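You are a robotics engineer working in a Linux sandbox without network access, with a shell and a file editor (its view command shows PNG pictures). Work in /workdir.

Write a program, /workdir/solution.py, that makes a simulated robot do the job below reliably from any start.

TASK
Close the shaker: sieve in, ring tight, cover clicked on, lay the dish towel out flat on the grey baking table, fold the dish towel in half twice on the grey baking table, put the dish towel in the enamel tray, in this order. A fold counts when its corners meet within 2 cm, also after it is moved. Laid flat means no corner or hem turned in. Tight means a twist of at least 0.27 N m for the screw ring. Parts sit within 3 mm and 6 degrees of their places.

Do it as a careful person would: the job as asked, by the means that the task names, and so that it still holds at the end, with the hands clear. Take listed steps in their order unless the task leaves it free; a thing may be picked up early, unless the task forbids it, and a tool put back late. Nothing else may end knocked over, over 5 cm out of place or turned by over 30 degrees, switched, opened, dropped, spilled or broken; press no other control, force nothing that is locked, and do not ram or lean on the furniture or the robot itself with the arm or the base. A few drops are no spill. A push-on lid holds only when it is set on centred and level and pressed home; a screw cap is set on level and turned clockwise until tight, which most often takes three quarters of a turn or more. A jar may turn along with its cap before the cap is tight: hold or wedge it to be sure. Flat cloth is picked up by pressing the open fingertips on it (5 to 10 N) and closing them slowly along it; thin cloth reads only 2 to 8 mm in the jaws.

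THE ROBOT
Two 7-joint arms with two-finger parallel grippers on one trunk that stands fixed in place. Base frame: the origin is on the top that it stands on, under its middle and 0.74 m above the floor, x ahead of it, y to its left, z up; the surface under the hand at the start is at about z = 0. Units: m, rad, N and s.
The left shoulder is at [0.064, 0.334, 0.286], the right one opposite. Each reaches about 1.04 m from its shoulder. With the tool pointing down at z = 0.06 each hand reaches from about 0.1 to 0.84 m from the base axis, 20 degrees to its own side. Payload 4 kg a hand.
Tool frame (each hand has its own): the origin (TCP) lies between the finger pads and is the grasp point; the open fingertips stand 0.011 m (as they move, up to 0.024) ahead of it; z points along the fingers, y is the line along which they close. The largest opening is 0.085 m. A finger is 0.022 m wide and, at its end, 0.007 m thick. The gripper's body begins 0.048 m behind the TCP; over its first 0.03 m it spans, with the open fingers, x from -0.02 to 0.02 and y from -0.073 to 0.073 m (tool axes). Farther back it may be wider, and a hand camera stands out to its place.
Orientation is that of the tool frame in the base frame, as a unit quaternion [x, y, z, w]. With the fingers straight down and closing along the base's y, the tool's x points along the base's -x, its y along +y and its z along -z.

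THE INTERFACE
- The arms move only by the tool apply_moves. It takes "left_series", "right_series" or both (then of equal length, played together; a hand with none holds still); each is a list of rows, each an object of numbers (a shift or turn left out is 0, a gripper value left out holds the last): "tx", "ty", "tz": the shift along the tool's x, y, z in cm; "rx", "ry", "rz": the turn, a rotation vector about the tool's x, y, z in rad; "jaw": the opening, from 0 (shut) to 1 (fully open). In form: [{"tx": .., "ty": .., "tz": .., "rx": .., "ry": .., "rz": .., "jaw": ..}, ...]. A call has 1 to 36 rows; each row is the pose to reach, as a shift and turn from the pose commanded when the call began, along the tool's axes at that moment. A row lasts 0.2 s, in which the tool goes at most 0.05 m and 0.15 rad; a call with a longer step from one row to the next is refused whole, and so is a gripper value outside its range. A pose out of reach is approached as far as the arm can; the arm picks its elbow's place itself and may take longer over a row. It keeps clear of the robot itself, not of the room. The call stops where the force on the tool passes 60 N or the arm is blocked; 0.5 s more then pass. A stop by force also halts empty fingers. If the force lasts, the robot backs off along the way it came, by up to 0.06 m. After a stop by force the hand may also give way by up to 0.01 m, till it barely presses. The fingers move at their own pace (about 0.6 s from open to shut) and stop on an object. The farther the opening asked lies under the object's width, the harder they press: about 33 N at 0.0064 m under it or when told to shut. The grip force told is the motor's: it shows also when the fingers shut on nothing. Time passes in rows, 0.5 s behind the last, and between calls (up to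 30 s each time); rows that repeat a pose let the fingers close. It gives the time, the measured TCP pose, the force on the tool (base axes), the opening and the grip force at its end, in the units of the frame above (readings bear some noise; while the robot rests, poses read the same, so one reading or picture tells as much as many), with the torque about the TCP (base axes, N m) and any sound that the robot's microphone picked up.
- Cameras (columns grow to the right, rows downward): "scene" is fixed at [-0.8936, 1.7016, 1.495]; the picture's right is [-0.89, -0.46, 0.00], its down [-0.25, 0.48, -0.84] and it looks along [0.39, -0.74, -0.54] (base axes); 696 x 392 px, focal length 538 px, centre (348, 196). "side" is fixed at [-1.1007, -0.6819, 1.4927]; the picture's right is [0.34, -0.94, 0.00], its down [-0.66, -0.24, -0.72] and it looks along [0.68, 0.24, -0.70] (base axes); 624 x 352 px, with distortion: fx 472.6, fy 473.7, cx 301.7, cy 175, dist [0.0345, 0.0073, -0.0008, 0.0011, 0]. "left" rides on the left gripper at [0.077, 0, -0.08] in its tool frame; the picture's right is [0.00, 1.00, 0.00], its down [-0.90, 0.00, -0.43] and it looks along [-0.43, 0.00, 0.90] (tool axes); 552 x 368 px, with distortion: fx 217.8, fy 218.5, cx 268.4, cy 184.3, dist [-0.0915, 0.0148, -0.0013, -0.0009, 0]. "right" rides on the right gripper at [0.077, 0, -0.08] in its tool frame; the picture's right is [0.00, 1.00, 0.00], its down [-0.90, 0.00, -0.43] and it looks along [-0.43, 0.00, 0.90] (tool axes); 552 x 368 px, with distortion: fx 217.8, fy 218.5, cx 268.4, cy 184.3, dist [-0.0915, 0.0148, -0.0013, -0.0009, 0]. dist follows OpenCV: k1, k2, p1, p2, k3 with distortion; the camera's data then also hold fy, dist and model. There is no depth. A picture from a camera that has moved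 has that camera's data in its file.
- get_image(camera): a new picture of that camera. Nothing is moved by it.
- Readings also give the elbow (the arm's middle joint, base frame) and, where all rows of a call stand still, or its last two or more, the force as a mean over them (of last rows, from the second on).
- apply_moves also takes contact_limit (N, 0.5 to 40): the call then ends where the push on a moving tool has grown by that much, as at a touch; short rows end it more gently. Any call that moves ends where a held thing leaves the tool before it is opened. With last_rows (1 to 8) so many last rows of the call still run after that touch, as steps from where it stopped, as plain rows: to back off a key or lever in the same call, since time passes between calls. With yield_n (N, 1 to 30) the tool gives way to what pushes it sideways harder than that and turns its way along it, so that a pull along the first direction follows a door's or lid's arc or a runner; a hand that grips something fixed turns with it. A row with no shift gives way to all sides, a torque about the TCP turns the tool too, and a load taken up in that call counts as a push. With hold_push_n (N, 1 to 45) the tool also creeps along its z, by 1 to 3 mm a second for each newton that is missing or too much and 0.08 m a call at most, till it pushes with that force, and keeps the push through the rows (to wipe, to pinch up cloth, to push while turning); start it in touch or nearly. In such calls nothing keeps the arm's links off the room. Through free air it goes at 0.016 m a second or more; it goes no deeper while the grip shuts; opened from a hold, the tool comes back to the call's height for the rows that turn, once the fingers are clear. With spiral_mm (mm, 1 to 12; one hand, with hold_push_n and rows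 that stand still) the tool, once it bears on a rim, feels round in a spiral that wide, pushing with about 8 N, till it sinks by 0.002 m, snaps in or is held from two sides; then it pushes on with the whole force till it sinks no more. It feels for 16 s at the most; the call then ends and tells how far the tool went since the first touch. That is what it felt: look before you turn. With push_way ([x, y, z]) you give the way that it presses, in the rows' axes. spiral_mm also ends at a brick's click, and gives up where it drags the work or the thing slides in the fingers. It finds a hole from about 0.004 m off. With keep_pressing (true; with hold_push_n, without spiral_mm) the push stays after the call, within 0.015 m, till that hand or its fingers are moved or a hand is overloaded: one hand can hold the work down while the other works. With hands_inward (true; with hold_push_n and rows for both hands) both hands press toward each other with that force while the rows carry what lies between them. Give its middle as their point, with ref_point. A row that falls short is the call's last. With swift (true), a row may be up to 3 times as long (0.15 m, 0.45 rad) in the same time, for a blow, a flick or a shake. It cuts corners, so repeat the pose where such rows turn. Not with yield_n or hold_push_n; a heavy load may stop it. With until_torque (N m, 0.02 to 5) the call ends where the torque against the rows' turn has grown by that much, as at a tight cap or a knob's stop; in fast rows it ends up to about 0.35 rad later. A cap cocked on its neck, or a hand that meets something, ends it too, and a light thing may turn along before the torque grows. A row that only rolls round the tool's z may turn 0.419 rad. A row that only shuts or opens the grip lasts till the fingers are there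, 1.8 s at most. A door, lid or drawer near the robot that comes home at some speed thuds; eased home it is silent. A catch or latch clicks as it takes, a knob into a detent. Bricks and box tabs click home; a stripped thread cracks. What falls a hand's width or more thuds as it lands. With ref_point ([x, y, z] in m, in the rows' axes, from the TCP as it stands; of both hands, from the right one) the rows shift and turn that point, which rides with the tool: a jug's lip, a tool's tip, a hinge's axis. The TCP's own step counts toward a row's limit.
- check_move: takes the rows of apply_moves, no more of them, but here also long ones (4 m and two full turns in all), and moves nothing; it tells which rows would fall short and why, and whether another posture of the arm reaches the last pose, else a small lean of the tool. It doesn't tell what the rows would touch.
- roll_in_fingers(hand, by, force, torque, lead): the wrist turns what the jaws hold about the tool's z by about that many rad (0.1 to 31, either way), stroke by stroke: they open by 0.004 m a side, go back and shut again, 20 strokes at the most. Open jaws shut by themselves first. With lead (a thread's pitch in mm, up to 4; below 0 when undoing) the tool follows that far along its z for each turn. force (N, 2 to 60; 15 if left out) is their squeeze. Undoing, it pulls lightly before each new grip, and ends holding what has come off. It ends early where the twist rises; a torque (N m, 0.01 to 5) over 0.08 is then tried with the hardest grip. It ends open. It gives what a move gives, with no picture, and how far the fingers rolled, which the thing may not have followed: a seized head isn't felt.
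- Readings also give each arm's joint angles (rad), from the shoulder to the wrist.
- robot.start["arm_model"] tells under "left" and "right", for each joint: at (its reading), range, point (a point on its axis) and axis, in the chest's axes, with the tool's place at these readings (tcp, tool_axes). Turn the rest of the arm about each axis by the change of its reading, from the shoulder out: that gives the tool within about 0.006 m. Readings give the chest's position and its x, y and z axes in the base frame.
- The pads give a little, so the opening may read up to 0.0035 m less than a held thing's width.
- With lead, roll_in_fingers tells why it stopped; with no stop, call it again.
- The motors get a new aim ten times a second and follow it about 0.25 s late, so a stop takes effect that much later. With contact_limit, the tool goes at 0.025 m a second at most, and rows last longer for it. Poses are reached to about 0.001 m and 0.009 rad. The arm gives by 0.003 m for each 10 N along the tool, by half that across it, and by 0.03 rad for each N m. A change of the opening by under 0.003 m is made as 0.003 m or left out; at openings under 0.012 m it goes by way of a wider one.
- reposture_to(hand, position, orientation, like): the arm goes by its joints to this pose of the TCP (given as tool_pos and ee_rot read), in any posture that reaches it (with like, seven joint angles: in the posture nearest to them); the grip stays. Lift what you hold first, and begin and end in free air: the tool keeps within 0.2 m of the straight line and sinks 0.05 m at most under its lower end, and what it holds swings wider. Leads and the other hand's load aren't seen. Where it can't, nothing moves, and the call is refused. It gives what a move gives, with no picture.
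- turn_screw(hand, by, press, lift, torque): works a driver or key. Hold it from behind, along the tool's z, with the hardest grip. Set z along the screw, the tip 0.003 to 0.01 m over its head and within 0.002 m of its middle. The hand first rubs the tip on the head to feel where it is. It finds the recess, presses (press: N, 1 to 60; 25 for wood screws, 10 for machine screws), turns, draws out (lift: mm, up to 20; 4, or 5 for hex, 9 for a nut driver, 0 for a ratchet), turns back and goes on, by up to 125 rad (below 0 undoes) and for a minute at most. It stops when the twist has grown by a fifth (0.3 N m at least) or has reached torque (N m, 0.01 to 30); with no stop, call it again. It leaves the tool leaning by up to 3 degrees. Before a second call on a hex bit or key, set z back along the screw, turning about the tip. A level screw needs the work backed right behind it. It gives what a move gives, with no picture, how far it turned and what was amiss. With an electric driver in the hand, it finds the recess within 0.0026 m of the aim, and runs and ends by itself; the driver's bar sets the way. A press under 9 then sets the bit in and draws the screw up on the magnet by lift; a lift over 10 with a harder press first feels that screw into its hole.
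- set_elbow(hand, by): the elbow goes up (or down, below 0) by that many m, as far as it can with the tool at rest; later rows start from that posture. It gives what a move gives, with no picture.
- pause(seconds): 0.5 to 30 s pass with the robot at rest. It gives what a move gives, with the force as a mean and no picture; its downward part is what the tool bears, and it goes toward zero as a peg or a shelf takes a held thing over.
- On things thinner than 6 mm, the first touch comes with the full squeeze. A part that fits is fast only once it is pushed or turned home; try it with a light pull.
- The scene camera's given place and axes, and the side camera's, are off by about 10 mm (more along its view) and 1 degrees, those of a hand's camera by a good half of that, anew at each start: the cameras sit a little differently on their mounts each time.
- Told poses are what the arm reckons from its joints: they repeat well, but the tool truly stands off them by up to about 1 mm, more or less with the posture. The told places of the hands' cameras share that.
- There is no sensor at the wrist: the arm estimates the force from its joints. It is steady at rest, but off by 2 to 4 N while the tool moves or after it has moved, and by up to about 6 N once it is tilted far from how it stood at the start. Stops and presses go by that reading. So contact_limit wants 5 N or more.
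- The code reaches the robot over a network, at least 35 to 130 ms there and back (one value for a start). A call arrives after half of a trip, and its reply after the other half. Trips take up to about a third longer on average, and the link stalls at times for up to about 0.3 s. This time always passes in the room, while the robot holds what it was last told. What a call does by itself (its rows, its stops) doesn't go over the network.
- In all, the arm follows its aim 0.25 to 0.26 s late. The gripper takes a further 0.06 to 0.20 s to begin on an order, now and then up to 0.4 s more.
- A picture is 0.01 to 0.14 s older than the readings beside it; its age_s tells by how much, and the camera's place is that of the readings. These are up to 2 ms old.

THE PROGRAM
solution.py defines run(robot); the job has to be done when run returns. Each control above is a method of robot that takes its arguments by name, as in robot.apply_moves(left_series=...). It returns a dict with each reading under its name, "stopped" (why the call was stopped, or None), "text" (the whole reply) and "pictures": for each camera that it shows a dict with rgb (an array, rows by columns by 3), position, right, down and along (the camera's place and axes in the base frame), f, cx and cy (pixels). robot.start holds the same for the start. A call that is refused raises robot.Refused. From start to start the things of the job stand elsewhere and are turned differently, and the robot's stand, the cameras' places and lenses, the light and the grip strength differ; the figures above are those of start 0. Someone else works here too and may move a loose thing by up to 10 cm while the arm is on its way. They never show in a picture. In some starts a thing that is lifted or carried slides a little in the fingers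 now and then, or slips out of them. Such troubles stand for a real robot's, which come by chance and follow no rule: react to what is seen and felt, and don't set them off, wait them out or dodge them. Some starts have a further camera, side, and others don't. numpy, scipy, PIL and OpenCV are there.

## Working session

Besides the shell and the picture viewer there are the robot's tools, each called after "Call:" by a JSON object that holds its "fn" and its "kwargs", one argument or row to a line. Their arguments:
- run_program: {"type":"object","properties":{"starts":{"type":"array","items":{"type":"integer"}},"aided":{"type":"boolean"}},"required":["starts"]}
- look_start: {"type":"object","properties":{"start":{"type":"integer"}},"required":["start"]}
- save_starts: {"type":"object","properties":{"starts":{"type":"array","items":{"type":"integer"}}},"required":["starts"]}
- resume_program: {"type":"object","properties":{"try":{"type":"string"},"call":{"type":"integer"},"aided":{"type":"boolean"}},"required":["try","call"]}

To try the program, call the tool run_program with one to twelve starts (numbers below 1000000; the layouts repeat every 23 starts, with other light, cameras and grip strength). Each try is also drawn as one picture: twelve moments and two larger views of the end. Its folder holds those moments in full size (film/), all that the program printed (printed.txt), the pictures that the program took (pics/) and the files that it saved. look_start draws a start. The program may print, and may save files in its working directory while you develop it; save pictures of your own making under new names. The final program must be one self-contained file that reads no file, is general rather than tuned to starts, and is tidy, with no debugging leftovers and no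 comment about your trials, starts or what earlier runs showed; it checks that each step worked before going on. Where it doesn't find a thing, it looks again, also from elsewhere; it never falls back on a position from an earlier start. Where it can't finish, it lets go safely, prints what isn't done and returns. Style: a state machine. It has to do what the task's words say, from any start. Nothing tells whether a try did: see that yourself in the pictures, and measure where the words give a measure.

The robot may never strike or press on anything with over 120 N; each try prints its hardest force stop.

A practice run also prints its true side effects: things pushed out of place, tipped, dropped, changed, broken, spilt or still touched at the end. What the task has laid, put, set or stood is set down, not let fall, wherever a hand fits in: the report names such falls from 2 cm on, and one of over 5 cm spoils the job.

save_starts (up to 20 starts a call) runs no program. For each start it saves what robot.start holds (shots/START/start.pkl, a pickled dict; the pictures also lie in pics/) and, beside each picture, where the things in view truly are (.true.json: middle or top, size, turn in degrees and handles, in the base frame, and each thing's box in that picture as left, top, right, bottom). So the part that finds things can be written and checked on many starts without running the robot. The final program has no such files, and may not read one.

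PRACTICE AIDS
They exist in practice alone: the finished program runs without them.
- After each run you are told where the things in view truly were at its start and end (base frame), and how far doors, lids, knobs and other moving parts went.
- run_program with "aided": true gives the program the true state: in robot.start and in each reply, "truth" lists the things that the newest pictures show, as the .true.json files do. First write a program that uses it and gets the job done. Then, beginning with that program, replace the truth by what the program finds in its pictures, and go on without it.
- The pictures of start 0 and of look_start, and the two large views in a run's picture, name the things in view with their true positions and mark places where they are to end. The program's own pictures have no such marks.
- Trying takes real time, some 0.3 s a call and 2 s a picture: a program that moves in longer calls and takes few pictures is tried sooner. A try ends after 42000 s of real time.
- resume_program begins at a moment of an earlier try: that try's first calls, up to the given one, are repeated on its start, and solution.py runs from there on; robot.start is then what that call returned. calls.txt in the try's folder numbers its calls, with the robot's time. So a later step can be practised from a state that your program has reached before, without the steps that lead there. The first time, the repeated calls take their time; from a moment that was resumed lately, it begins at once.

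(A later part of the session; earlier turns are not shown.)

View /workdir/v/m.png

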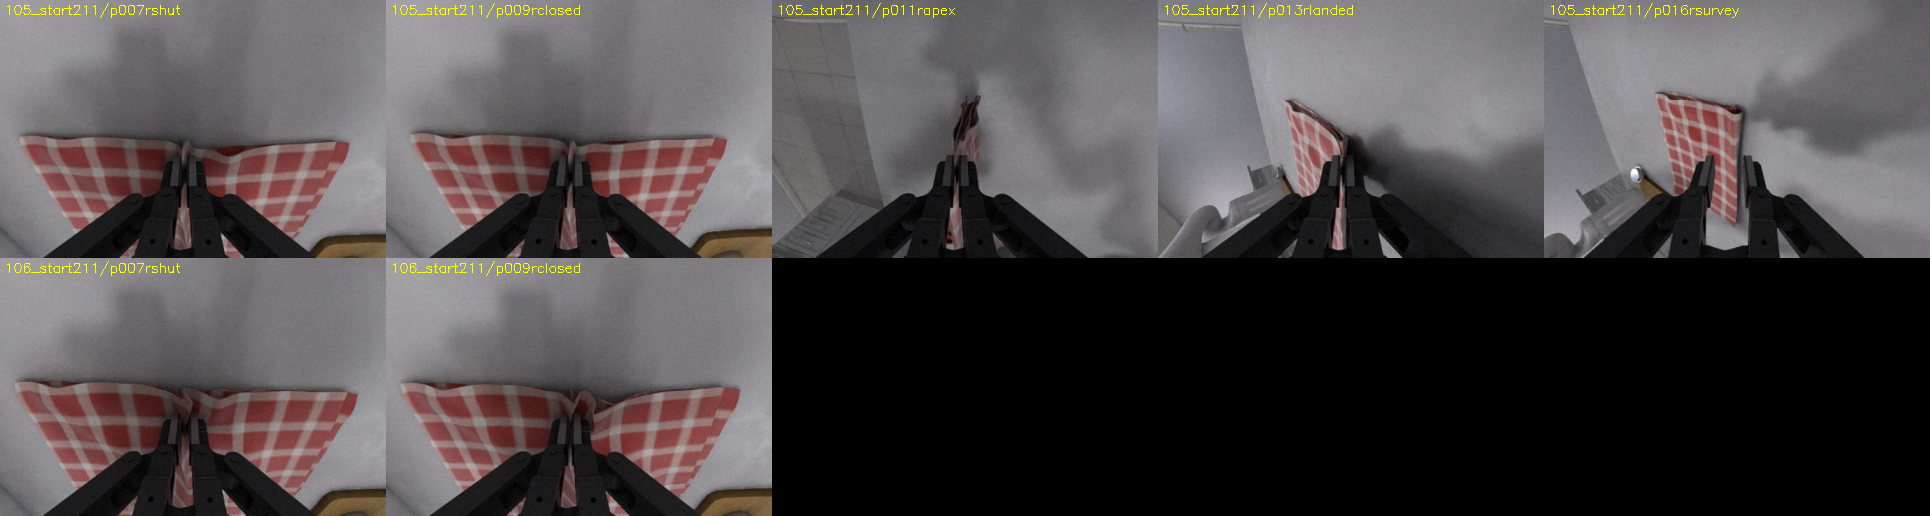

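```bash
cd /workdir; wc -l src/*.py; cat src/f_towel.py
```

```text
   279 src/a_base.py
   160 src/b_view.py
   189 src/c_parts.py
   437 src/d_shaker.py
   222 src/e_sight.py
   498 src/f_towel.py
   196 src/z_main.py
  1981 total


# ---------------------------------------------------------------- handling the towel

THINNEST = 0.0013               # jaws that read less have only nipped the hem


def touching(point, axes, width, clearance, out):
    """Where the TCP stands when the pads are just over a point near an edge of the cloth; `out` leads off the cloth.

    A pitched hand touches with one corner of each pad, which has to be on the cloth as well as the pad's middle.
    """
    raised = axes[:, 0] * np.clip(0.11 * axes[2, 0], -0.011, 0.011)
    share = np.clip(0.5 - 0.7 * unit(raised) @ out, 0, 1)
    return at_height(point, clearance) - axes[:, 2] * tip_ahead(width) + raised * (share, share, 1)


def holding(point, axes, width=None):
    """The pose in which the shut fingertips are at a point."""
    return to(point - axes[:, 2] * tip_ahead(0), axes, width)


def leaning(way, angle):
    """The turn that leans a hand's wrist toward a level direction."""
    return turned(np.cross(Z, way) * angle)


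def trailing(depth, run):
    """Steps (along, up) that lay hanging cloth down such that its hem is drawn along from the first touch."""
    lying = np.array([length for length in (1e-4, 0.012, 0.03, 0.06, 0.1, 0.15, 0.2) if length < 0.7 * depth])
    pull, hanging = 0.4 * lying, depth - lying
    drawn = (run - depth) * 0.8 * np.minimum(0.3 + lying / 0.02, 1)
    return [*zip(drawn + lying + pull * np.arcsinh(hanging / pull), np.hypot(hanging, pull) - pull), (run, 0.013)]


def outward(corners):
    """The ways in which the corners of a polygon point."""
    sides = unit(np.roll(corners, -1, axis=0) - corners)
    return unit(np.roll(sides, 1, axis=0) - sides)


def off_wall(position):
    """The nearest place in which a hand can turn freely."""
    return np.minimum(position, (0.6, 1, 1))


def yaw_of(axes):
    return heading(axes[:, 1]) - PI / 2


def wrist_roll(hand, position, yaw):
    """About how far the last joint of a hand that points down is from the middle of its range."""
    return wrapped(yaw - PI - heading(position - SHOULDER[hand]))


def pinch_axes(hand, point, way, turn=0.0):
    """A hand's axes for a pinch that closes along `way` as nearly as reach allows and can then make that turn."""
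    offset, pitch = np.mgrid[-1.5:1.51:0.05, -0.6:0.61:0.025].reshape(2, -1)
    easy = heading(point - SHOULDER[hand]) + PI + 0.4 * SIDE[hand] - turn / 2
    yaw = easy + wrapped(heading(way) + PI / 2 + offset - easy, PI)
    wrist = norm((point - SHOULDER[hand])[:2] + 0.31 * (np.sin(pitch) * [np.cos(yaw), np.sin(yaw)]).T)
    centres, radii = hand_spheres(-Z * tip_ahead(0), np.eye(3), 0.04)
    wallward = -np.c_[np.cos(yaw) * np.cos(pitch), np.sin(yaw), np.cos(yaw) * np.sin(pitch)]
    body = point[0] + (wallward @ centres.T + radii - 0.07 * centres[:, 2])[:, -10:].max(axis=1)
    trouble = np.abs(wrist - np.clip(wrist, 0.275, 0.7)) + np.maximum(body + 0.016 - WALL_X, 0)
    best = np.argmin(offset ** 2 + pitch ** 2 + 100 * trouble)
    return down(yaw[best], pitch[best])


def corner_keys(spots):
    """Given a point and the way out at a corner for each hand: key poses by the fingertips' inset and height."""
    axes = {h: pinch_axes(h, *spots[h]) for h in spots}

    def key(inset, height, lean=0.0, width=None):
        tilted = {h: leaning(out, lean) @ axes[h] for h, (_, out) in spots.items()}
        return {h: to(touching(point - out * inset, tilted[h], 0, height, out), tilted[h], width)
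                for h, (point, out) in spots.items()}

    return key


class Towel:
    """What all work on the towel shares: looking at it, pinching it up and letting it go."""

    MIDDLE = vec(0.48, 0, 0)    # of the free part of the table in front of both arms
    SURVEY = {h: to((0.49, 0.18 * SIDE[h], 0.28), inward(h, 0), OPEN) for h in HANDS}
    ASIDE = {h: to((0.47, 0.45 * SIDE[h], 0.25), inward(h, 0.6), OPEN) for h in HANDS}

    def __init__(self, arms, eyes, board, red_things):
        self.arms, self.eyes, self.board = arms, eyes, board
        self.red_things = red_things    # outlines of what must not be taken for the towel

    def take_posture(self):
        self.arms.go({h: to(at_height(self.arms.place(h), 0.28), width=OPEN) for h in HANDS})
        for hand in HANDS[::-1]:
            self.arms.reposture(hand, *self.SURVEY[hand][:2])

    def approach(self, key):
        """Move empty hands through free air; each wrist turns away from the wall, and the way that it can go."""
        arms, keys = self.arms, [{}, {}, {}]
        for hand, (goal, axes, width) in key.items():
            start, now = arms.place(hand), arms.axes(hand)
            turn = (wrist_roll(hand, goal, yaw_of(axes)) - wrist_roll(hand, start, yaw_of(now))
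                    + heading(goal - SHOULDER[hand]) - heading(start - SHOULDER[hand]))
            if start[0] > 0.6:
                keys[0][hand] = to(off_wall(start))
            if abs(turn) > 2.8:
                keys[1][hand] = to(off_wall(at_height((start + goal) / 2, max(start[2], goal[2]))),
                                   down(yaw_of(now) + turn / 2), width)
            keys[2][hand] = to(off_wall(goal), axes, width)
        for part in keys + [key] * any(goal[0] > 0.6 for goal, _, _ in key.values()):
            if part:
                arms.leave(part)

    def outline(self, *hands, centre=MIDDLE, reach=(0.25, 0.38), height=0.002):
        outline = Outline(Plan([self.eyes.look(h) for h in hands], centre, reach, self.red_things, height))
        draw(self.arms, outline)  # DEV
        return outline

    def survey(self, height=0.002):
        """Look down on the working area with both cameras; a flipped wrist or a drifted elbow is set right."""
        with contextlib.suppress(Failed):
            self.approach(self.SURVEY)
        for hand, (position, axes, _) in self.SURVEY.items():
            joints = self.arms.reading[hand + '_joint angles']
            if joints[5] < 0 or abs(joints[2]) > 1.1 or norm(self.arms.place(hand) - position) > 0.01:
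                self.arms.reposture(hand, position, axes)
        return self.outline(*HANDS, height=height)

    def find(self):
        """Points of the towel, wherever it lies."""
        stations = [('right', (0.36, -0.22, 0.24), down(1.1 * PI)), *[(h, *self.SURVEY[h][:2]) for h in HANDS],
                    ('right', (0.42, -0.6, 0.28), down(0.8 * PI, 0.1)), ('left', (0.38, 0.3, 0.28), down(PI))]
        for hand, position, axes in stations:
            points = red_patch(self.eyes.look_from(hand, vec(*position), axes), self.red_things)
            if points is not None:
                return points
        raise Failed('the towel was not found')

    def clear(self, tip):
        """Whether the fingers have room round a tip."""
        return self.board.beyond(tip.place)[0] > 0.04 and tip.place[0] < WALL_X - 0.03

    def holds(self, hand):
        return 0.0006 < self.arms.width(hand) < 0.02

    def check_hold(self, *hands):
        for hand in hands:
            if not self.holds(hand):
                raise Failed(f'the {hand} hand does not hold the towel')

    def pinch(self, spots, width, push=7, clearance=0.004, step=0.0, until=0.0, anchored=0.0):
        """Pinch the cloth up from the table; spots gives a point, the hand's axes and the way out for each hand.

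        Where the outer finger stands beside the cloth, the hand tilts so that it is lower by `step`.
        If anchored, the hand moves in as it shuts, so that the inner finger stays where it is.
        """
        arms, widths = self.arms, [width] * 3 + list(np.arange(width - 0.01, max(until + 0.004, 0.012), -0.01)) + [until]

        def tilted(hand, opening):
            _, axes, out = spots[hand]
            return leaning(out, math.asin(step / (max(opening, 0.016) + 0.004))) @ axes

        def pose(hand, opening):
            shift = (tilted(hand, width) - tilted(hand, opening))[:, 2] * 0.02 - spots[hand][2] * anchored * (width - opening) / 2
            return goals[hand] + shift, tilted(hand, opening), opening

        goals = {h: touching(spots[h][0], tilted(h, width), width, clearance, spots[h][2]) for h in spots}
        self.approach({h: to(goals[h] + Z * 0.06, tilted(h, width), width) for h in spots})
        arms.leave({h: to(goals[h]) for h in spots})
        rows = {h + '_series': arms.series(h, [pose(h, w) for w in widths]) for h in spots}
        arms.call('apply_moves', **rows, hold_push_n=push)
        snap(self.eyes, 'shut', list(spots))  # DEV

    def release(self, *hands, width=0.04):
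        """Open these hands where they are and lift them off the cloth."""
        self.arms.leave({**{h: to(width=width) for h in hands}, 'rows': 2})
        self.arms.leave({h: to(self.arms.place(h) + Z * 0.06) for h in hands})

    def check_layers(self, hands, thinnest, thickest):
        """Let go again unless the jaws' openings show the right number of layers."""
        if not all(thinnest < self.arms.width(h) < thickest for h in hands):
            self.release(*hands, width=0.05)
            raise Failed('the fingers did not get the right layers')

    def let_go(self):
        """Lay down in the working area what the hands still hold, and open them."""
        arms, held = self.arms, [h for h in HANDS if self.holds(h)]
        arms.leave({h: to(at_height(arms.place(h), max(arms.place(h)[2], 0.09)), None, 0 if h in held else 0.04) for h in HANDS})
        if len(held) == 1:
            self.approach({OTHER[held[0]]: self.ASIDE[OTHER[held[0]]]})
            arms.leave({h: to((0.47, 0.28 * SIDE[h], 0.09), down(yaw_of(arms.axes(h)))) for h in held})
        if held:
            shift = X * (0.47 - np.mean([arms.place(h)[0] for h in held]))
            arms.leave({h: to(at_height(arms.place(h) + shift, 0.09)) for h in held})
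            arms.leave({h: to(at_height(arms.place(h), 0.04)) for h in held})
            self.release(*held)


class Spreading(Towel):
    """Untangles the towel and lays it out flat, with its long sides across in front of the robot."""

    NEAR, FAR = 0.28, 0.7       # between which the towel is laid

    def pinch_tips(self, tips, turns, inset=0.012, width=0.046):
        """Pinch up tips of the towel, such that the hands can make these turns afterwards."""
        points = {h: tip.place - tip.out * inset for h, tip in tips.items()}
        self.pinch({h: (points[h], pinch_axes(h, points[h], tip.out, turns[h]), tip.out) for h, tip in tips.items()},
                   width, step=0.0012)
        self.arms.leave({h: to(self.arms.place(h) + Z * 0.025) for h in tips})

    def take(self, hand, tip):
        """Grip the towel at a tip, or farther in if the hand stays empty."""
        for inset, width in ((0.011, 0.042), (0.022, 0.07)):
            self.pinch_tips({hand: tip}, {hand: 0}, inset, width)
            if THINNEST < self.arms.width(hand) < 0.012:
                return
            self.release(hand)
        raise Failed('the towel could not be pinched up')

    def take_first(self):
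        """Grip the towel by the tip that sticks out farthest; tells with which hand."""
        points = self.find()
        centre = np.median(points, axis=0)
        hand = 'left' if centre[1] > 0.05 else 'right'
        end = points[np.argmax(norm(points - centre) - 2 * np.maximum(0.2 - points[:, 0], 0))]
        axes = pinch_axes(hand, end, np.cross(Z, end - SHOULDER[hand]))
        self.approach({hand: holding(at_height(end, 0.13), axes, OPEN), OTHER[hand]: self.ASIDE[OTHER[hand]]})
        outline = self.outline(hand, centre=end, reach=(0.2, 0.2))
        tips = [tip for tip in outline.tips() if norm(tip.place - end) < 0.07 and self.clear(tip)]
        if not tips:
            raise Failed('the towel shows no tip')
        tip = max(tips, key=lambda tip: norm(tip.place - centre) - 0.1 * tip.angle)
        say('first', hand, end, tip.place, tip.out, tip.angle)  # DEV
        self.take(hand, tip)
        return hand

    def drag(self, hand):
        """Let the towel hang from one hand and draw it out across the table; gives its outline."""
        arms, other = self.arms, OTHER[hand]

        def pose(y, z, pitch):
            return {hand: to((0.47, SIDE[hand] * y, z), inward(hand, pitch), 0)}

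        self.approach({other: self.ASIDE[other]})
        arms.go({hand: to(off_wall(at_height(arms.place(hand), 0.15)))}, pose(0.05, 0.48, 1.1), pose(-0.2, 0.61, 1.42),
                pose(-0.28, 0.61, 1.42), soft=3)
        snap(self.eyes, 'hang', [other])  # DEV
        arms.go(pose(-0.17, 0.55, 1.35), pose(0.1, 0.29, 1.0), {**pose(0.34, 0.06, 0.6), other: self.SURVEY[other]},
                pose(0.4, 0.04, 0.6), soft=3)
        self.check_hold(hand)
        return self.outline(other)

    def untangle(self, tips=()):
        """Hand over hand until two opposite corners are held, then lay the towel out by them."""
        arms, tip = self.arms, min(tips, key=lambda tip: tip.angle, default=None)
        if tip is None:
            hand = self.take_first()
        else:
            hand = 'left' if tip.place[1] > 0 else 'right'
            self.approach({OTHER[hand]: self.ASIDE[OTHER[hand]]})
            self.take(hand, tip)
        for least in (0.55, 0.44, 0.44, 0):
            tips, other = self.drag(hand).tips(), OTHER[hand]
            if not tips:
                raise Failed("the towel's tail is not in view")
            tail = max(tips, key=lambda tip: norm(tip.place - arms.place(hand)))
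            length = norm((tail.place - arms.place(hand))[:2])
            say('tail', tail.place, tail.angle, 'length', length)  # DEV
            self.take(other, tail)
            if length > least:
                return self.lay_out({h: inward(h, 0) for h in HANDS}, 1, 0.28, 0.28)
            self.release(hand)
            hand = other

    def spread(self, ends, centre):
        """Lift the towel by the ends of a long hem and lay it out with the other side up."""
        tips = dict(zip(HANDS, sorted(ends, key=lambda end: -end.place[1])))
        way = np.sign(np.cross(centre - tips['right'].place, tips['left'].place - tips['right'].place)[2])
        turns = {h: wrapped(heading(vec(-way, -SIDE[h])) - heading(tips[h].out)) for h in HANDS}
        say('spread', way, turns)  # DEV
        self.pinch_tips(tips, turns)
        self.check_layers(HANDS, THINNEST, 0.005)
        yaws = {h: yaw_of(self.arms.axes(h)) + turns[h] for h in HANDS}
        self.lay_out({h: down(yaws[h] + wrapped(-way * SIDE[h] * PI / 4 - yaws[h], PI)) for h in HANDS}, way, 0.26, 0.32)

    def lay_out(self, upright, way, widest, depth):
        """Let the towel hang between the hands, `depth` long, and lay it down along x, this way."""
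        arms, start = self.arms, self.NEAR if way > 0 else self.FAR
        half = min(widest, norm((arms.place('left') - arms.place('right'))[:2]) / 2 - 0.01)

        def both(run, z, aside=0.0, width=0):
            x = start + way * run
            lean = leaning(-X, np.interp(x, (0.3, 0.6, 0.7), (-0.15, 0.2 + 0.4 * z, 0.35 + 1.1 * z)))
            return {h: holding(vec(x, SIDE[h] * (half + aside), z), lean @ leaning(Y * SIDE[h], 0.5) @ upright[h], width)
                    for h in HANDS}

        arms.go({h: to(off_wall(at_height(arms.place(h), 0.1))) for h in HANDS}, both(0.2, 0.28), both(0.08, 0.37), both(0, 0.37), soft=3)
        self.check_hold(*HANDS)
        arms.go(both(0, 0.37, widest - half), step=0.003, contact_limit=6)
        half = np.subtract(*[arms.place(h) + arms.axes(h)[:, 2] * tip_ahead(0) for h in HANDS])[1] / 2 - 0.003
        snap(self.eyes, 'taut', ['left'])  # DEV
        run = depth + 0.04
        arms.go(both(0, depth + 0.015), *[both(*step) for step in trailing(depth, run)], soft=3)
        self.check_hold(*HANDS)
        snap(self.eyes, 'laid')  # DEV
        arms.go({**both(run, 0.016, 0, 0.03), 'rows': 2})
        arms.leave(both(run, 0.07, 0.02, None))

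    def in_place(self, corners):
        """Whether the towel lies such that both hands can work on it."""
        return (unit(corners[1] - corners[0])[1] > 0.97 and abs(corners[:, 1].mean()) < 0.06
                and self.NEAR < corners[:, 0].min() and corners[:, 0].max() < self.FAR - 0.007)

    def square_up(self, corners):
        """Take the skew out of the weave: press on the ends of the shorter diagonal and draw them apart."""
        arms, (left, right) = self.arms, corners[[1, 3] if skew(corners) > 0 else [2, 0]]
        key = corner_keys({'left': (left, unit(left - right)), 'right': (right, unit(right - left))})
        pulls = np.clip(np.arange(-3, 8) / 5, 0, 1) * (0.0032 + 0.36 * abs(skew(corners)))
        self.approach(key(0.05, 0.05, width=0))
        arms.leave(key(0.05, 0.003))
        arms.call('apply_moves', hold_push_n=14, **{h + '_series': arms.series(h, [key(0.05 - pull, 0.003)[h] for pull in pulls]) for h in HANDS})
        arms.leave({h: to(arms.place(h) + Z * 0.05) for h in HANDS})

    def size_up(self, spots):
        """Look at corners from over the towel and from straight above: a tip that stands up shifts between the views."""
        key, sights = corner_keys(spots), {h: [] for h in spots}
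        for move, inset in ((self.approach, 0.125), (self.arms.leave, 0.008)):
            move(key(inset, 0.04, width=0.06))
            for hand, (corner, out) in spots.items():
                view = self.eyes.look(hand)
                reach, lack = nose(view, corner, out, self.red_things)
                sights[hand].append((reach, lack, (corner + out * reach - view.place) @ out / view.place[2]))
        found = {}
        for hand, (corner, out) in spots.items():
            (reach, own_reach), (_, lack), slants = np.transpose(sights[hand])
            height = (reach - own_reach) / (slants[0] - slants[1])
            found[hand] = Corner(corner + out * (own_reach - max(height, 0.004)), height, max(lack, -own_reach - 0.004))
            say('CORNER', hand, mm(corner[:2]), 'reach', mm([reach, own_reach]), 'lack', round(lack * 1000, 1), 'height', mm(height), 'true', nearest_corner(self.arms, corner, out))  # DEV
        return found

    def bend_back(self, spots):
        """Grip standing tips clear of the table and bend them the other way by peeling them back; tells which hands did."""
        arms, key = self.arms, corner_keys(spots)
        arms.leave(key(0, 0.003, width=0.055))
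        arms.leave({**key(0, 0.003, width=0), 'rows': 3})
        held = [h for h in spots if self.holds(h) and arms.width(h) < 0.00205]
        say('BEND', {h: arms.width(h) for h in spots})  # DEV
        if held:
            key = corner_keys({h: spots[h] for h in held})
            with contextlib.suppress(Parted):
                arms.go(key(0.005, 0.02), key(0.04, 0.04, 0.15), key(0.075, 0.02, 0.3), key(0.08, 0.005, 0.3), {'rows': 2},
                        key(0.05, 0.035), key(0.004, 0.014), step=0.02)
        self.release(*spots, width=0.035)
        return held

    def smooth(self, corners, most):
        """Take the creases out of two corners, one for each hand, if they stand up or lack more than `most`."""
        spots, seen = dict(corners), {}
        for tries_left in (3, 2, 1, 0):
            seen.update(self.size_up(spots))
            creased = {h: (seen[h].crease, out) for h, (_, out) in spots.items()
                       if seen[h].lack < 0.03 and (seen[h].lack > most or seen[h].height > 0.005)}
            held = self.bend_back(creased) if creased and tries_left else ()
            spots = {h: spots[h] for h in creased if h in held or seen[h].height > 0.006}
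            if not spots:
                break
        return seen

    def wipe(self, corner, out, missing):
        """Wipe a corner outward, which opens it if it lies turned over on top, and press it down."""
        hand = 'left' if corner[1] > 0 else 'right'
        key, start = corner_keys({hand: (corner, out)}), 0.045 + 2 * missing
        self.approach(key(start, 0.05, width=0))
        for step in (key(start, 0.0045), {**key(0.008, 0.004), 'rows': 6}, {**key(0.008, -0.001), 'rows': 2}, key(0.008, 0.05)):
            self.arms.leave(step)
        snap(self.eyes, 'wiped', [hand])  # DEV


class Folding(Towel):
    """Folds the towel by lifting it along a middle line and laying it down again, and draws it into the tray."""

    OVER_TRAY = [to(position, down(yaw * PI), OPEN)
                 for position, yaw in (((0.2, -0.63, 0.31), 0.8), ((0.36, -0.6, 0.33), 1), ((0.2, -0.74, 0.3), 0.6))]

    def grip_line(self, ends, insets, axes, width, clearance, until=0.0):
        """Pinch the towel up across a line, near both its ends; the jaws are pressed down `until` that opening."""
        outs = {h: unit(ends[h] - ends[OTHER[h]]) for h in HANDS}
        say('LINE', mm(ends['left']), mm(ends['right']))  # DEV
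        self.pinch({h: (ends[h] - outs[h] * inset, axes[h], outs[h]) for h, inset in zip(HANDS, insets)},
                   width, 10, clearance, until=until)
        self.arms.leave({h: to(self.arms.place(h) + Z * 0.008) for h in HANDS})
        self.arms.leave({**{h: to(width=0) for h in HANDS}, 'rows': 4})
        snap(self.eyes, 'closed')  # DEV

    def centred(self, ends, axes, width):
        """The ends of the upper layer's middle line, from close by.

        At the crease it lies halfway between the edges. At the hems, where the lower layer may stick out, a stripe shows it.
        """
        along = unit(ends['left'] - ends['right'])
        across = np.cross(Z, along)
        self.approach({h: to(ends[h] - along * SIDE[h] * 0.017 + Z * 0.09, axes, width) for h in HANDS})
        (middle, stripe), (other_middle, other_stripe) = (
            Plan([self.eyes.look(h)], ends[h], (0.22, 0.1), self.red_things, 0.004).section(ends[h], across, -along * SIDE[h]) for h in HANDS)
        say('CENTRED', mm(list(ends.values())), np.round(vec(middle, stripe, other_middle, other_stripe) * 1000, 1))  # DEV
        return {'left': ends['left'] + across * middle, 'right': ends['right'] + across * (other_stripe + middle - stripe)}

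    def fold(self, depth, drag, end, turn, way, leans, lowest):
        """Lift the gripped line, turn it, and lay the towel down along `way`, dragging it, till the line is at `end`."""
        arms, run = self.arms, depth + drag
        held = {h: (arms.place(h) + arms.axes(h)[:, 2] * tip_ahead(0), arms.axes(h)) for h in HANDS}
        middle, start = sum(point for point, _ in held.values()) / 2, end - way * run

        def both(place, z, share, turn=turn, width=0, back=0.0):
            spin, tilts = turned(Z * turn), {h: leaning(way, lean * share) for h, lean in zip(HANDS, leans)}
            return {h: holding(at_height(place + spin @ (point - middle), z) + tilts[h][:, 2] * back, tilts[h] @ spin @ axes, width)
                    for h, (point, axes) in held.items()}

        shares = np.linspace(0, 1, 2 + int(abs(turn) / 0.4))
        arms.go(both(middle, depth * 0.8, 0, 0),
                *[both(middle + (start - middle) * u, depth + 0.028, 0.2 * u, turn * u) for u in shares], soft=3)
        self.check_hold(*HANDS)
        snap(self.eyes, 'apex', ['right'])  # DEV
        steps = trailing(depth, run - 0.015) + [(run, lowest)]
        arms.go(*[both(start + way * along, up, np.interp(along / (run - 0.015), (0.3, 1), (0.2, 1))) for along, up in steps], soft=3)
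        self.check_hold(*HANDS)
        snap(self.eyes, 'landed', ['right'])  # DEV
        arms.leave({**both(end, 0.018, 1, width=0.025), 'rows': 2})
        arms.leave(both(end + way * 0.01, 0.02, 0.6, width=None, back=0.06))

    def first_fold(self, outline, corners):
        """The short hems come together; the crease ends up on the left."""
        ends = {'left': outline.middle(*corners[:2]), 'right': outline.middle(*corners[2:])}
        back, far = unit(ends['right'] - ends['left']), ends['left'][0]
        off_the_wall = {'left': np.interp(far, (0.675, 0.7), (0.425, 0.6)), 'right': np.interp(far, (0.675, 0.7), (0.275, 0.55))}
        self.grip_line(ends, (0.017, 0.017), {h: leaning(back, off_the_wall[h]) @ down(heading(back)) for h in HANDS}, 0.046, 0.003)
        self.check_layers(HANDS, THINNEST, 0.007)
        self.fold(LONG / 2 - 0.012, 0.1, vec(0.46, 0.13, 0), -heading(-back), Y, (0.6, 0.6), 0.013)

    def second_fold(self, outline, corners):
        """The long hems come together; the new crease ends up on the right."""
        ends = dict(zip(HANDS, sorted((outline.middle(*corners[:2]), outline.middle(*corners[2:])), key=lambda end: -end[1])))
        yaw, way = heading(ends['left'] - ends['right']), unit(vec(0.1, -1, 0))
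        ends = self.centred(ends, down(yaw), 0.052)
        self.grip_line(ends, (0.017, V.inset), dict.fromkeys(HANDS, down(yaw)), 0.052, 0.006, until=0.022)
        self.check_layers(HANDS, 0.0028, 0.007)
        self.fold(SHORT / 2 - 0.015, 0.13, vec(0.44, -0.09, 0), wrapped(heading(way) - PI / 2 - yaw), way, (0.7, 0.9), 0.009)

    def find_tray(self):
        views = []
        for station in self.OVER_TRAY:
            self.approach({**self.SURVEY, 'right': station})
            views.append(self.eyes.look('right'))
            try:
                return Tray(views)
            except Failed:
                pass
        raise Failed('the tray was not found')

    @staticmethod
    def tow_path(tip, back, tray):
        """The way for the towing fingers, from a curve for the point 0.2 m behind them that the towel turns about."""
        sharp = np.interp(heading(tray.axes[:, 0]), (-0.2, 0.2), (1, 0))
        trail = tray.axes @ turned(Z * (0.68 + 0.1 * sharp))[:, 0]
        first, last = tip + back * 0.225, tray.centre - tray.axes @ (0.092 + 0.015 * sharp, 0.052, 0) + trail * 0.2
        knots = np.array([first, (0.44, -0.33, 0), last + trail * 0.16, last])
        curve = CubicHermiteSpline((0, 1), knots[::3], 3 * np.diff(knots, axis=0)[::2])
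        shares = np.linspace(0.12, 1, 10)
        return curve(shares) + 0.2 * unit(curve(shares, 1)), unit(curve(shares, 1))

    def put_away(self, corners, tray):
        """Grip all layers at the corner where the creases meet, and tow the towel over the table into the tray."""
        arms, index = self.arms, np.argmin(corners @ (1, 1, 0))
        tip, out = corners[index], outward(corners)[index]
        axes = pinch_axes('right', tip, out, 0.3)
        self.pinch({'right': (tip - out * (V.tow_width / 2 - 0.007), axes, out)}, V.tow_width, 8, 0.008, step=0.0048, anchored=V.anchored)
        self.check_layers(('right',), 0.0028, 0.018)
        keys = [holding(at_height(tip - out * 0.01, 0.021), axes, 0)]
        points, ways = self.tow_path(tip, unit(corners[index - 2] - tip), tray)
        for point, way in zip(points, ways):
            aside = (point - SHOULDER['right']) * [1, 1, 0]
            lean = leaning(unit(aside), np.clip((0.29 - norm(aside)) / 0.3, 0, 0.5))
            height = min(np.interp(tray.beyond(point), (0.03, 0.16), (0.09, 0.022)), 0.04 + 0.7 * norm(point - points[-1]))
            keys.append(holding(at_height(point, height), lean @ turned(Z * (heading(way) - heading(out))) @ axes))
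        arms.move('right', *keys, to(keys[-1][0] - Z * 0.024), soft=3)
        self.check_hold('right')
        snap(self.eyes, 'towed', ['right'])  # DEV
        self.release('right', width=0.03)

    def lies_in(self, tray):
        """Whether all of the towel lies inside the tray's rim."""
        self.approach({'right': self.OVER_TRAY[0]})
        view = self.eyes.look('right')
        outline = Outline(Plan([view], tray.centre, (0.26, 0.26), height=0.012))
        draw(self.arms, outline)  # DEV
        say('INSIDE', Tray([view]).beyond(outline.points).max(), outline.rectangle(LONG / 2, SHORT / 2, 0.03) is not None)  # DEV
        return Tray([view]).beyond(outline.points).max() < 0.005
```

```bash
cd /workdir; cat src/z_main.py; cat dev/t.py; cat dev/hooks.py
```

```text
# ---------------------------------------------------------------- the state machine

State = collections.namedtuple('State', 'action step visits on_failure')


class Job:
    """Each state does one thing and names the next. A failure leads, by way of free hands, to the state's fallback."""

    STEPS = ('sieve in', 'ring tight', 'cover clicked on', 'towel laid flat', 'first fold', 'second fold', 'towel in the tray')

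    def __init__(self, robot):
        self.arms = Arms(robot)
        self.eyes = Eyes(self.arms)
        self.shaker = Shaker(self.arms, self.eyes)
        self.spreading = self.folding = None
        self.outline = self.corners = self.hem = self.tray = None   # what was last seen
        self.wiped, self.flaws, self.pulls = False, None, 0         # flaws: which corners could not be smoothed
        self.visits = collections.Counter()
        self.states = {
            'look round': State(self.look_round, 0, 3, 'look round'),
            'sieve': State(self.sieve, 0, 4, 'sieve'),
            'ring': State(self.ring, 1, 4, 'ring'),
            'cover': State(self.cover, 2, 4, 'cover'),
            'turn to towel': State(self.turn_to_towel, 3, 3, 'turn to towel'),
            'untangle': State(self.untangle, 3, 6, 'inspect'),
            'inspect': State(self.inspect, 3, 36, 'untangle'),
            'spread': State(self.spread, 3, 12, 'inspect'),
            'inspect corners': State(self.inspect_corners, 3, 20, 'inspect'),
            'wipe': State(self.wipe, 3, 10, 'inspect'),
            'smooth': State(self.smooth, 3, 10, 'inspect'),
            'square up': State(self.square_up, 3, 20, 'inspect'),
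            'first fold': State(self.first_fold, 4, 6, 'inspect'),
            'inspect half': State(self.inspect_half, 4, 10, 'inspect'),
            'second fold': State(self.second_fold, 5, 8, 'inspect half'),
            'find tray': State(self.find_tray, 6, 8, 'find tray'),
            'inspect quarter': State(self.inspect_quarter, 5, 10, 'inspect'),
            'put away': State(self.put_away, 6, 8, 'find tray'),
            'inspect tray': State(self.inspect_tray, 6, 4, 'inspect'),
        }

    def run(self, name='look round'):
        while name != 'done':
            state = self.states[name]
            self.visits[name] += 1
            say('STATE', name, 'call', self.arms.calls, 't', self.arms.reading['time'])  # DEV
            if name in getattr(self, 'stop', ()) or self.arms.reading['time'] > getattr(self, 'until', 1e9) + 110 * (state.step > 3 and name != 'first fold'): return  # DEV
            if self.visits[name] > state.visits:
                return print('Not done:', ', '.join(self.STEPS[state.step:]))
            try:
                name = state.action()
            except Failed as trouble:
                print(f'{name}: {trouble}')
                say('FAILED', name, trouble)  # DEV
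                self.free_hands()
                name = state.on_failure
        print('Done:', ', '.join(self.STEPS))

    def free_hands(self):
        for _ in range(3):
            try:
                return self.spreading.let_go() if self.spreading else self.shaker.recover()
            except Failed as trouble:
                print(f'letting go: {trouble}')
                say('FAILED letting go', trouble)  # DEV

    # -- the shaker

    def look_round(self):
        self.shaker.prepare()
        return 'sieve'

    def sieve(self):
        self.shaker.put_sieve_in()
        return 'ring'

    def ring(self):
        self.shaker.screw_ring_on()
        return 'cover'

    def cover(self):
        self.shaker.click_cover_on()
        ring = RING.solid(self.shaker.can + Z * RING.seat, Z)
        self.spreading, self.folding = (kind(self.arms, self.eyes, self.shaker.board, [ring]) for kind in (Spreading, Folding))
        return 'turn to towel'

    # -- laying the towel flat

    def turn_to_towel(self):
        self.spreading.take_posture()
        return 'untangle'

    def untangle(self):
        self.wiped, self.flaws = False, None
        self.spreading.untangle(filter(self.spreading.clear, self.outline.tips()) if self.outline else ())
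        return 'inspect'

    def inspect(self):
        self.outline = None
        self.outline = self.spreading.survey()
        self.corners = self.outline.rectangle(LONG, SHORT, 0.025, stretch=(0.06, 0.28))
        if self.corners is not None and self.spreading.in_place(self.corners):
            return 'inspect corners'
        self.hem = self.outline.long_hem(self.spreading.clear)
        return 'spread' if self.hem else 'untangle'

    def inspect_corners(self):
        """Corners that lie turned over are wiped open and creased ones smoothed; spreading turns up what is tucked under."""
        missing = self.outline.bluntness(self.corners)
        if missing.max() > 0.025 and not self.wiped:
            return 'wipe'
        if self.flaws is None:
            return 'smooth'
        if not self.flaws.any():
            if abs(skew(self.corners)) > 0.003 + 0.001 * self.pulls:
                return 'square up'
            if self.outline.rectangle(LONG, SHORT, 0.017, stretch=(0.03, 0.16)) is not None:
                return 'first fold'
        tips = [Tip(corner - out * gap, out, PI / 2) for corner, out, gap in zip(self.corners, outward(self.corners), missing)]
        lacks = missing + self.flaws
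        self.hem = tips[:2] if lacks[:2].sum() < lacks[2:].sum() else tips[2:]
        return 'spread'

    def patience(self):
        """The longer the work takes, the more is let pass."""
        return 0.001 * max(0, self.visits['spread'] - 6)

    def spread(self):
        self.wiped, self.flaws = False, None
        self.spreading.spread(self.hem, self.outline.centre)
        return 'inspect'

    def wipe(self):
        self.wiped, self.flaws = True, None
        for corner, out, missing in zip(self.corners, outward(self.corners), self.outline.bluntness(self.corners)):
            if missing > 0.025:
                self.spreading.wipe(corner, out, missing)
        return 'inspect'

    def smooth(self):
        """The far right corner will end on top of the others, where nothing holds it down."""
        spots, most = list(zip(self.corners, outward(self.corners))), 0.0095 + self.patience()
        far, near = (self.spreading.smooth(zip(HANDS, hem), most) for hem in (spots[1::-1], spots[2:]))
        self.flaws = np.array([corner.lack > most for corner in (far['right'], far['left'], near['left'], near['right'])])
        self.flaws[0] |= far['right'].height > most * 0.65
        return 'inspect'

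    def square_up(self):
        self.pulls += 1
        self.spreading.square_up(self.corners)
        return 'inspect'

    # -- folding it and putting it away

    def first_fold(self):
        self.pulls = 0
        self.folding.first_fold(self.outline, self.corners)
        return 'inspect half'

    def see_packet(self, long, short, height):
        for _ in range(2):
            self.outline = self.folding.survey(height)
            self.corners = self.outline.rectangle(long, short, 0.019)
            if self.corners is not None:
                return
        raise Failed('the corners do not meet')

    def inspect_half(self):
        self.see_packet(SHORT + 0.004, LONG / 2 - 0.01, 0.004)
        return 'second fold'

    def second_fold(self):
        self.folding.second_fold(self.outline, self.corners)
        return 'find tray'

    def find_tray(self):
        self.tray = self.folding.find_tray()
        return 'inspect quarter'

    def inspect_quarter(self):
        self.see_packet(LONG / 2, SHORT / 2, 0.008)
        return 'put away'

    def put_away(self):
        self.folding.put_away(self.corners, self.tray)
        return 'inspect tray'

    def inspect_tray(self):
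        if not self.folding.lies_in(self.tray):
            raise Failed('the towel does not lie inside the tray')
        return 'done'


def run(robot):
    Job(robot).run()
class V:
    inset=0.032; tow_width,anchored=0.065,0
N=int(os.getcwd().split('/')[-1][:3]) if 'runs' in os.getcwd() else 0
def run(robot):
    job=restore(robot,'101_start211'); f,arms,eyes=job.folding,job.arms,job.eyes
    ends={'left':vec(0.4518,0.142,0),'right':vec(0.4575,-0.1,0)}; yaw=heading(ends['left']-ends['right']); way=unit(vec(0.1,-1,0))
    snap(eyes,'survey',['right']); say('CENTRED')
    outs = {h: unit(ends[h] - ends[OTHER[h]]) for h in HANDS}
    inset,width,push={105:(0.02,0.052,10),106:(0.032,0.052,18)}[N]
    f.pinch({h: (ends[h] - outs[h] * i, down(yaw), outs[h]) for h, i in zip(HANDS, (0.017,inset))}, width, push, 0.006)
    arms.leave({**{h: to(arms.place(h)+Z*0.012,width=0) for h in HANDS}, 'rows': 3}); snap(eyes,'closed',['right'])
    if arms.width('right')<0.0027: return
    f.fold(SHORT / 2 - 0.015, 0.13, vec(0.44, -0.09, 0), wrapped(heading(way) - PI / 2 - yaw), way, (0.7, 0.9), 0.009)
    snap(eyes,'survey',['right'])
def keep(arms, camera, picture, cam=None, tag=''):
    name='p%03d%s'%(arms.calls,camera[0])
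    d=dict(picture); d['last']={k:v for k,v in arms.reading.items() if k not in('pictures','arm_model')}; d['truth']=arms.truth; d['cam']=camera
    if cam: d['mount']=cam.mount.copy(); d['grey']=cam.grey
    pickle.dump(d,open(name+'.pkl','wb'))
    cv2.imwrite(name+tag+'.png',picture['rgb'][:,:,::-1])
    if not tag: say(arms.calls,'pic',name)
def thing(arms,name):
    if not isinstance(name,str): name={'can':'shaker can','sieve':'sieve top','ring':'screw ring','cover':'dust cover'}[name.name]
    t=next((t for t in arms.truth or [] if t['name']==name),None)
    return t and {k:v for k,v in t.items() if k in('centre','tilt','own_corners','lies_open','yaw')}
    
def corners(arms):
    return np.array(thing(arms,'dish towel')['own_corners'])
def gaps(arms,tag):
    t=thing(arms,'dish towel')
    if not t: return say('GAPS',tag,'unseen')
    c=np.array(t['own_corners']); D=lambda i,j:int(1000*norm(c[i]-c[j]))
    say('GAPS',tag,' '.join('(%d %d %d)'%tuple(np.round(p*1000)) for p in c),'01:%d 32:%d 03:%d 12:%d 02:%d 13:%d'%(D(0,1),D(3,2),D(0,3),D(1,2),D(0,2),D(1,3)),t.get('lies_open'))
def snap(eyes,tag,hands=HANDS):
    for h in hands:
        p=eyes.arms.call('get_image',camera=h)['pictures'][h]; keep(eyes.arms,h,p,eyes.cameras.get(h),tag)
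    gaps(eyes.arms,tag)
def lowest(arms):
    t=thing(arms,'dish towel')
    if not t: return 'unseen'
    c=np.array(t['own_corners']); return 'true', int(c[:,2].argmin()), c[c[:,2].argmin()].tolist()
def draw(arms,o):
    p=o.plan; im=cv2.applyColorMap(np.clip((p.dye+0.2)*200,0,255).astype(np.uint8),cv2.COLORMAP_TURBO)
    for q,tr in zip(((o.points-p.origin)*1000).astype(int),o.true): im[q[0],q[1]]=255*tr
    t=thing(arms,'dish towel')
    for i,c in enumerate(t['own_corners'] if t else []):
        q=((np.array(c)-p.origin)*1000).astype(int); cv2.circle(im,(int(q[1]),int(q[0])),2,(255,0,255),-1)
    for tip in o.tips():
        q=((tip.place-p.origin)*1000).astype(int); r=(q+tip.out*30).astype(int); cv2.line(im,(int(q[1]),int(q[0])),(int(r[1]),int(r[0])),(255,255,255) if tip.angle<1.9 else (0,0,0),2)
    cv2.imwrite('p%03dmap.png'%arms.calls,im[::-1,::-1]); gaps(arms,'survey')
def start_no(): return int(os.getcwd().split('start')[-1]) if 'start' in os.getcwd() else 0
def setup(robot):
    job=Job(robot); arms,eyes,sh=job.arms,job.eyes,job.shaker; f='/workdir/dev/state_%d.pkl'%start_no()
    if not os.path.exists(f):
        sh.prepare()
        pickle.dump(({h:(c.mount,c.grey) for h,c in eyes.cameras.items()},sh.can,[RING.solid(*sh.loose[RING])] if RING in sh.loose else []),open(f,'wb'))
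    cams,can,red=pickle.load(open(f,'rb'))
    job.spreading,job.folding=[k(arms,eyes,Board(vec(0.135,0.16,0,0.1,0.125)),red) for k in (Spreading,Folding)]
    for h in HANDS: eyes.cameras[h].mount,eyes.cameras[h].grey=cams[h]
    return job
def peek(eyes,hand='left'):
    eyes.arms.call('get_image',camera=hand); return corners(eyes.arms)
def mm(v): return np.round(np.array(v)*1000).astype(int).tolist()
def restore(robot,run):
    import glob
    job=Job(robot); arms,eyes=job.arms,job.eyes
    for h in HANDS:
        d=pickle.load(open(sorted(glob.glob('/workdir/runs/%s/p*%s.pkl'%(run,h[0])))[-1],'rb'))
        eyes.cameras[h].mount,eyes.cameras[h].grey=d['mount'],d['grey']
    job.spreading,job.folding=[k(arms,eyes,Board(vec(0.135,0.16,0,0.1,0.125)),[RING.solid(vec(0.196,0.125,0.087),Z)]) for k in (Spreading,Folding)]
    return job
def nearest_corner(arms,corner,out):
    t=thing(arms,'dish towel')
    if not t: return None
    c=np.array(t['own_corners']); i=int(norm(c-corner).argmin()); return 'c%d'%i, 'd', mm((corner-c[i])@out), 'z', mm(c[i,2])
```

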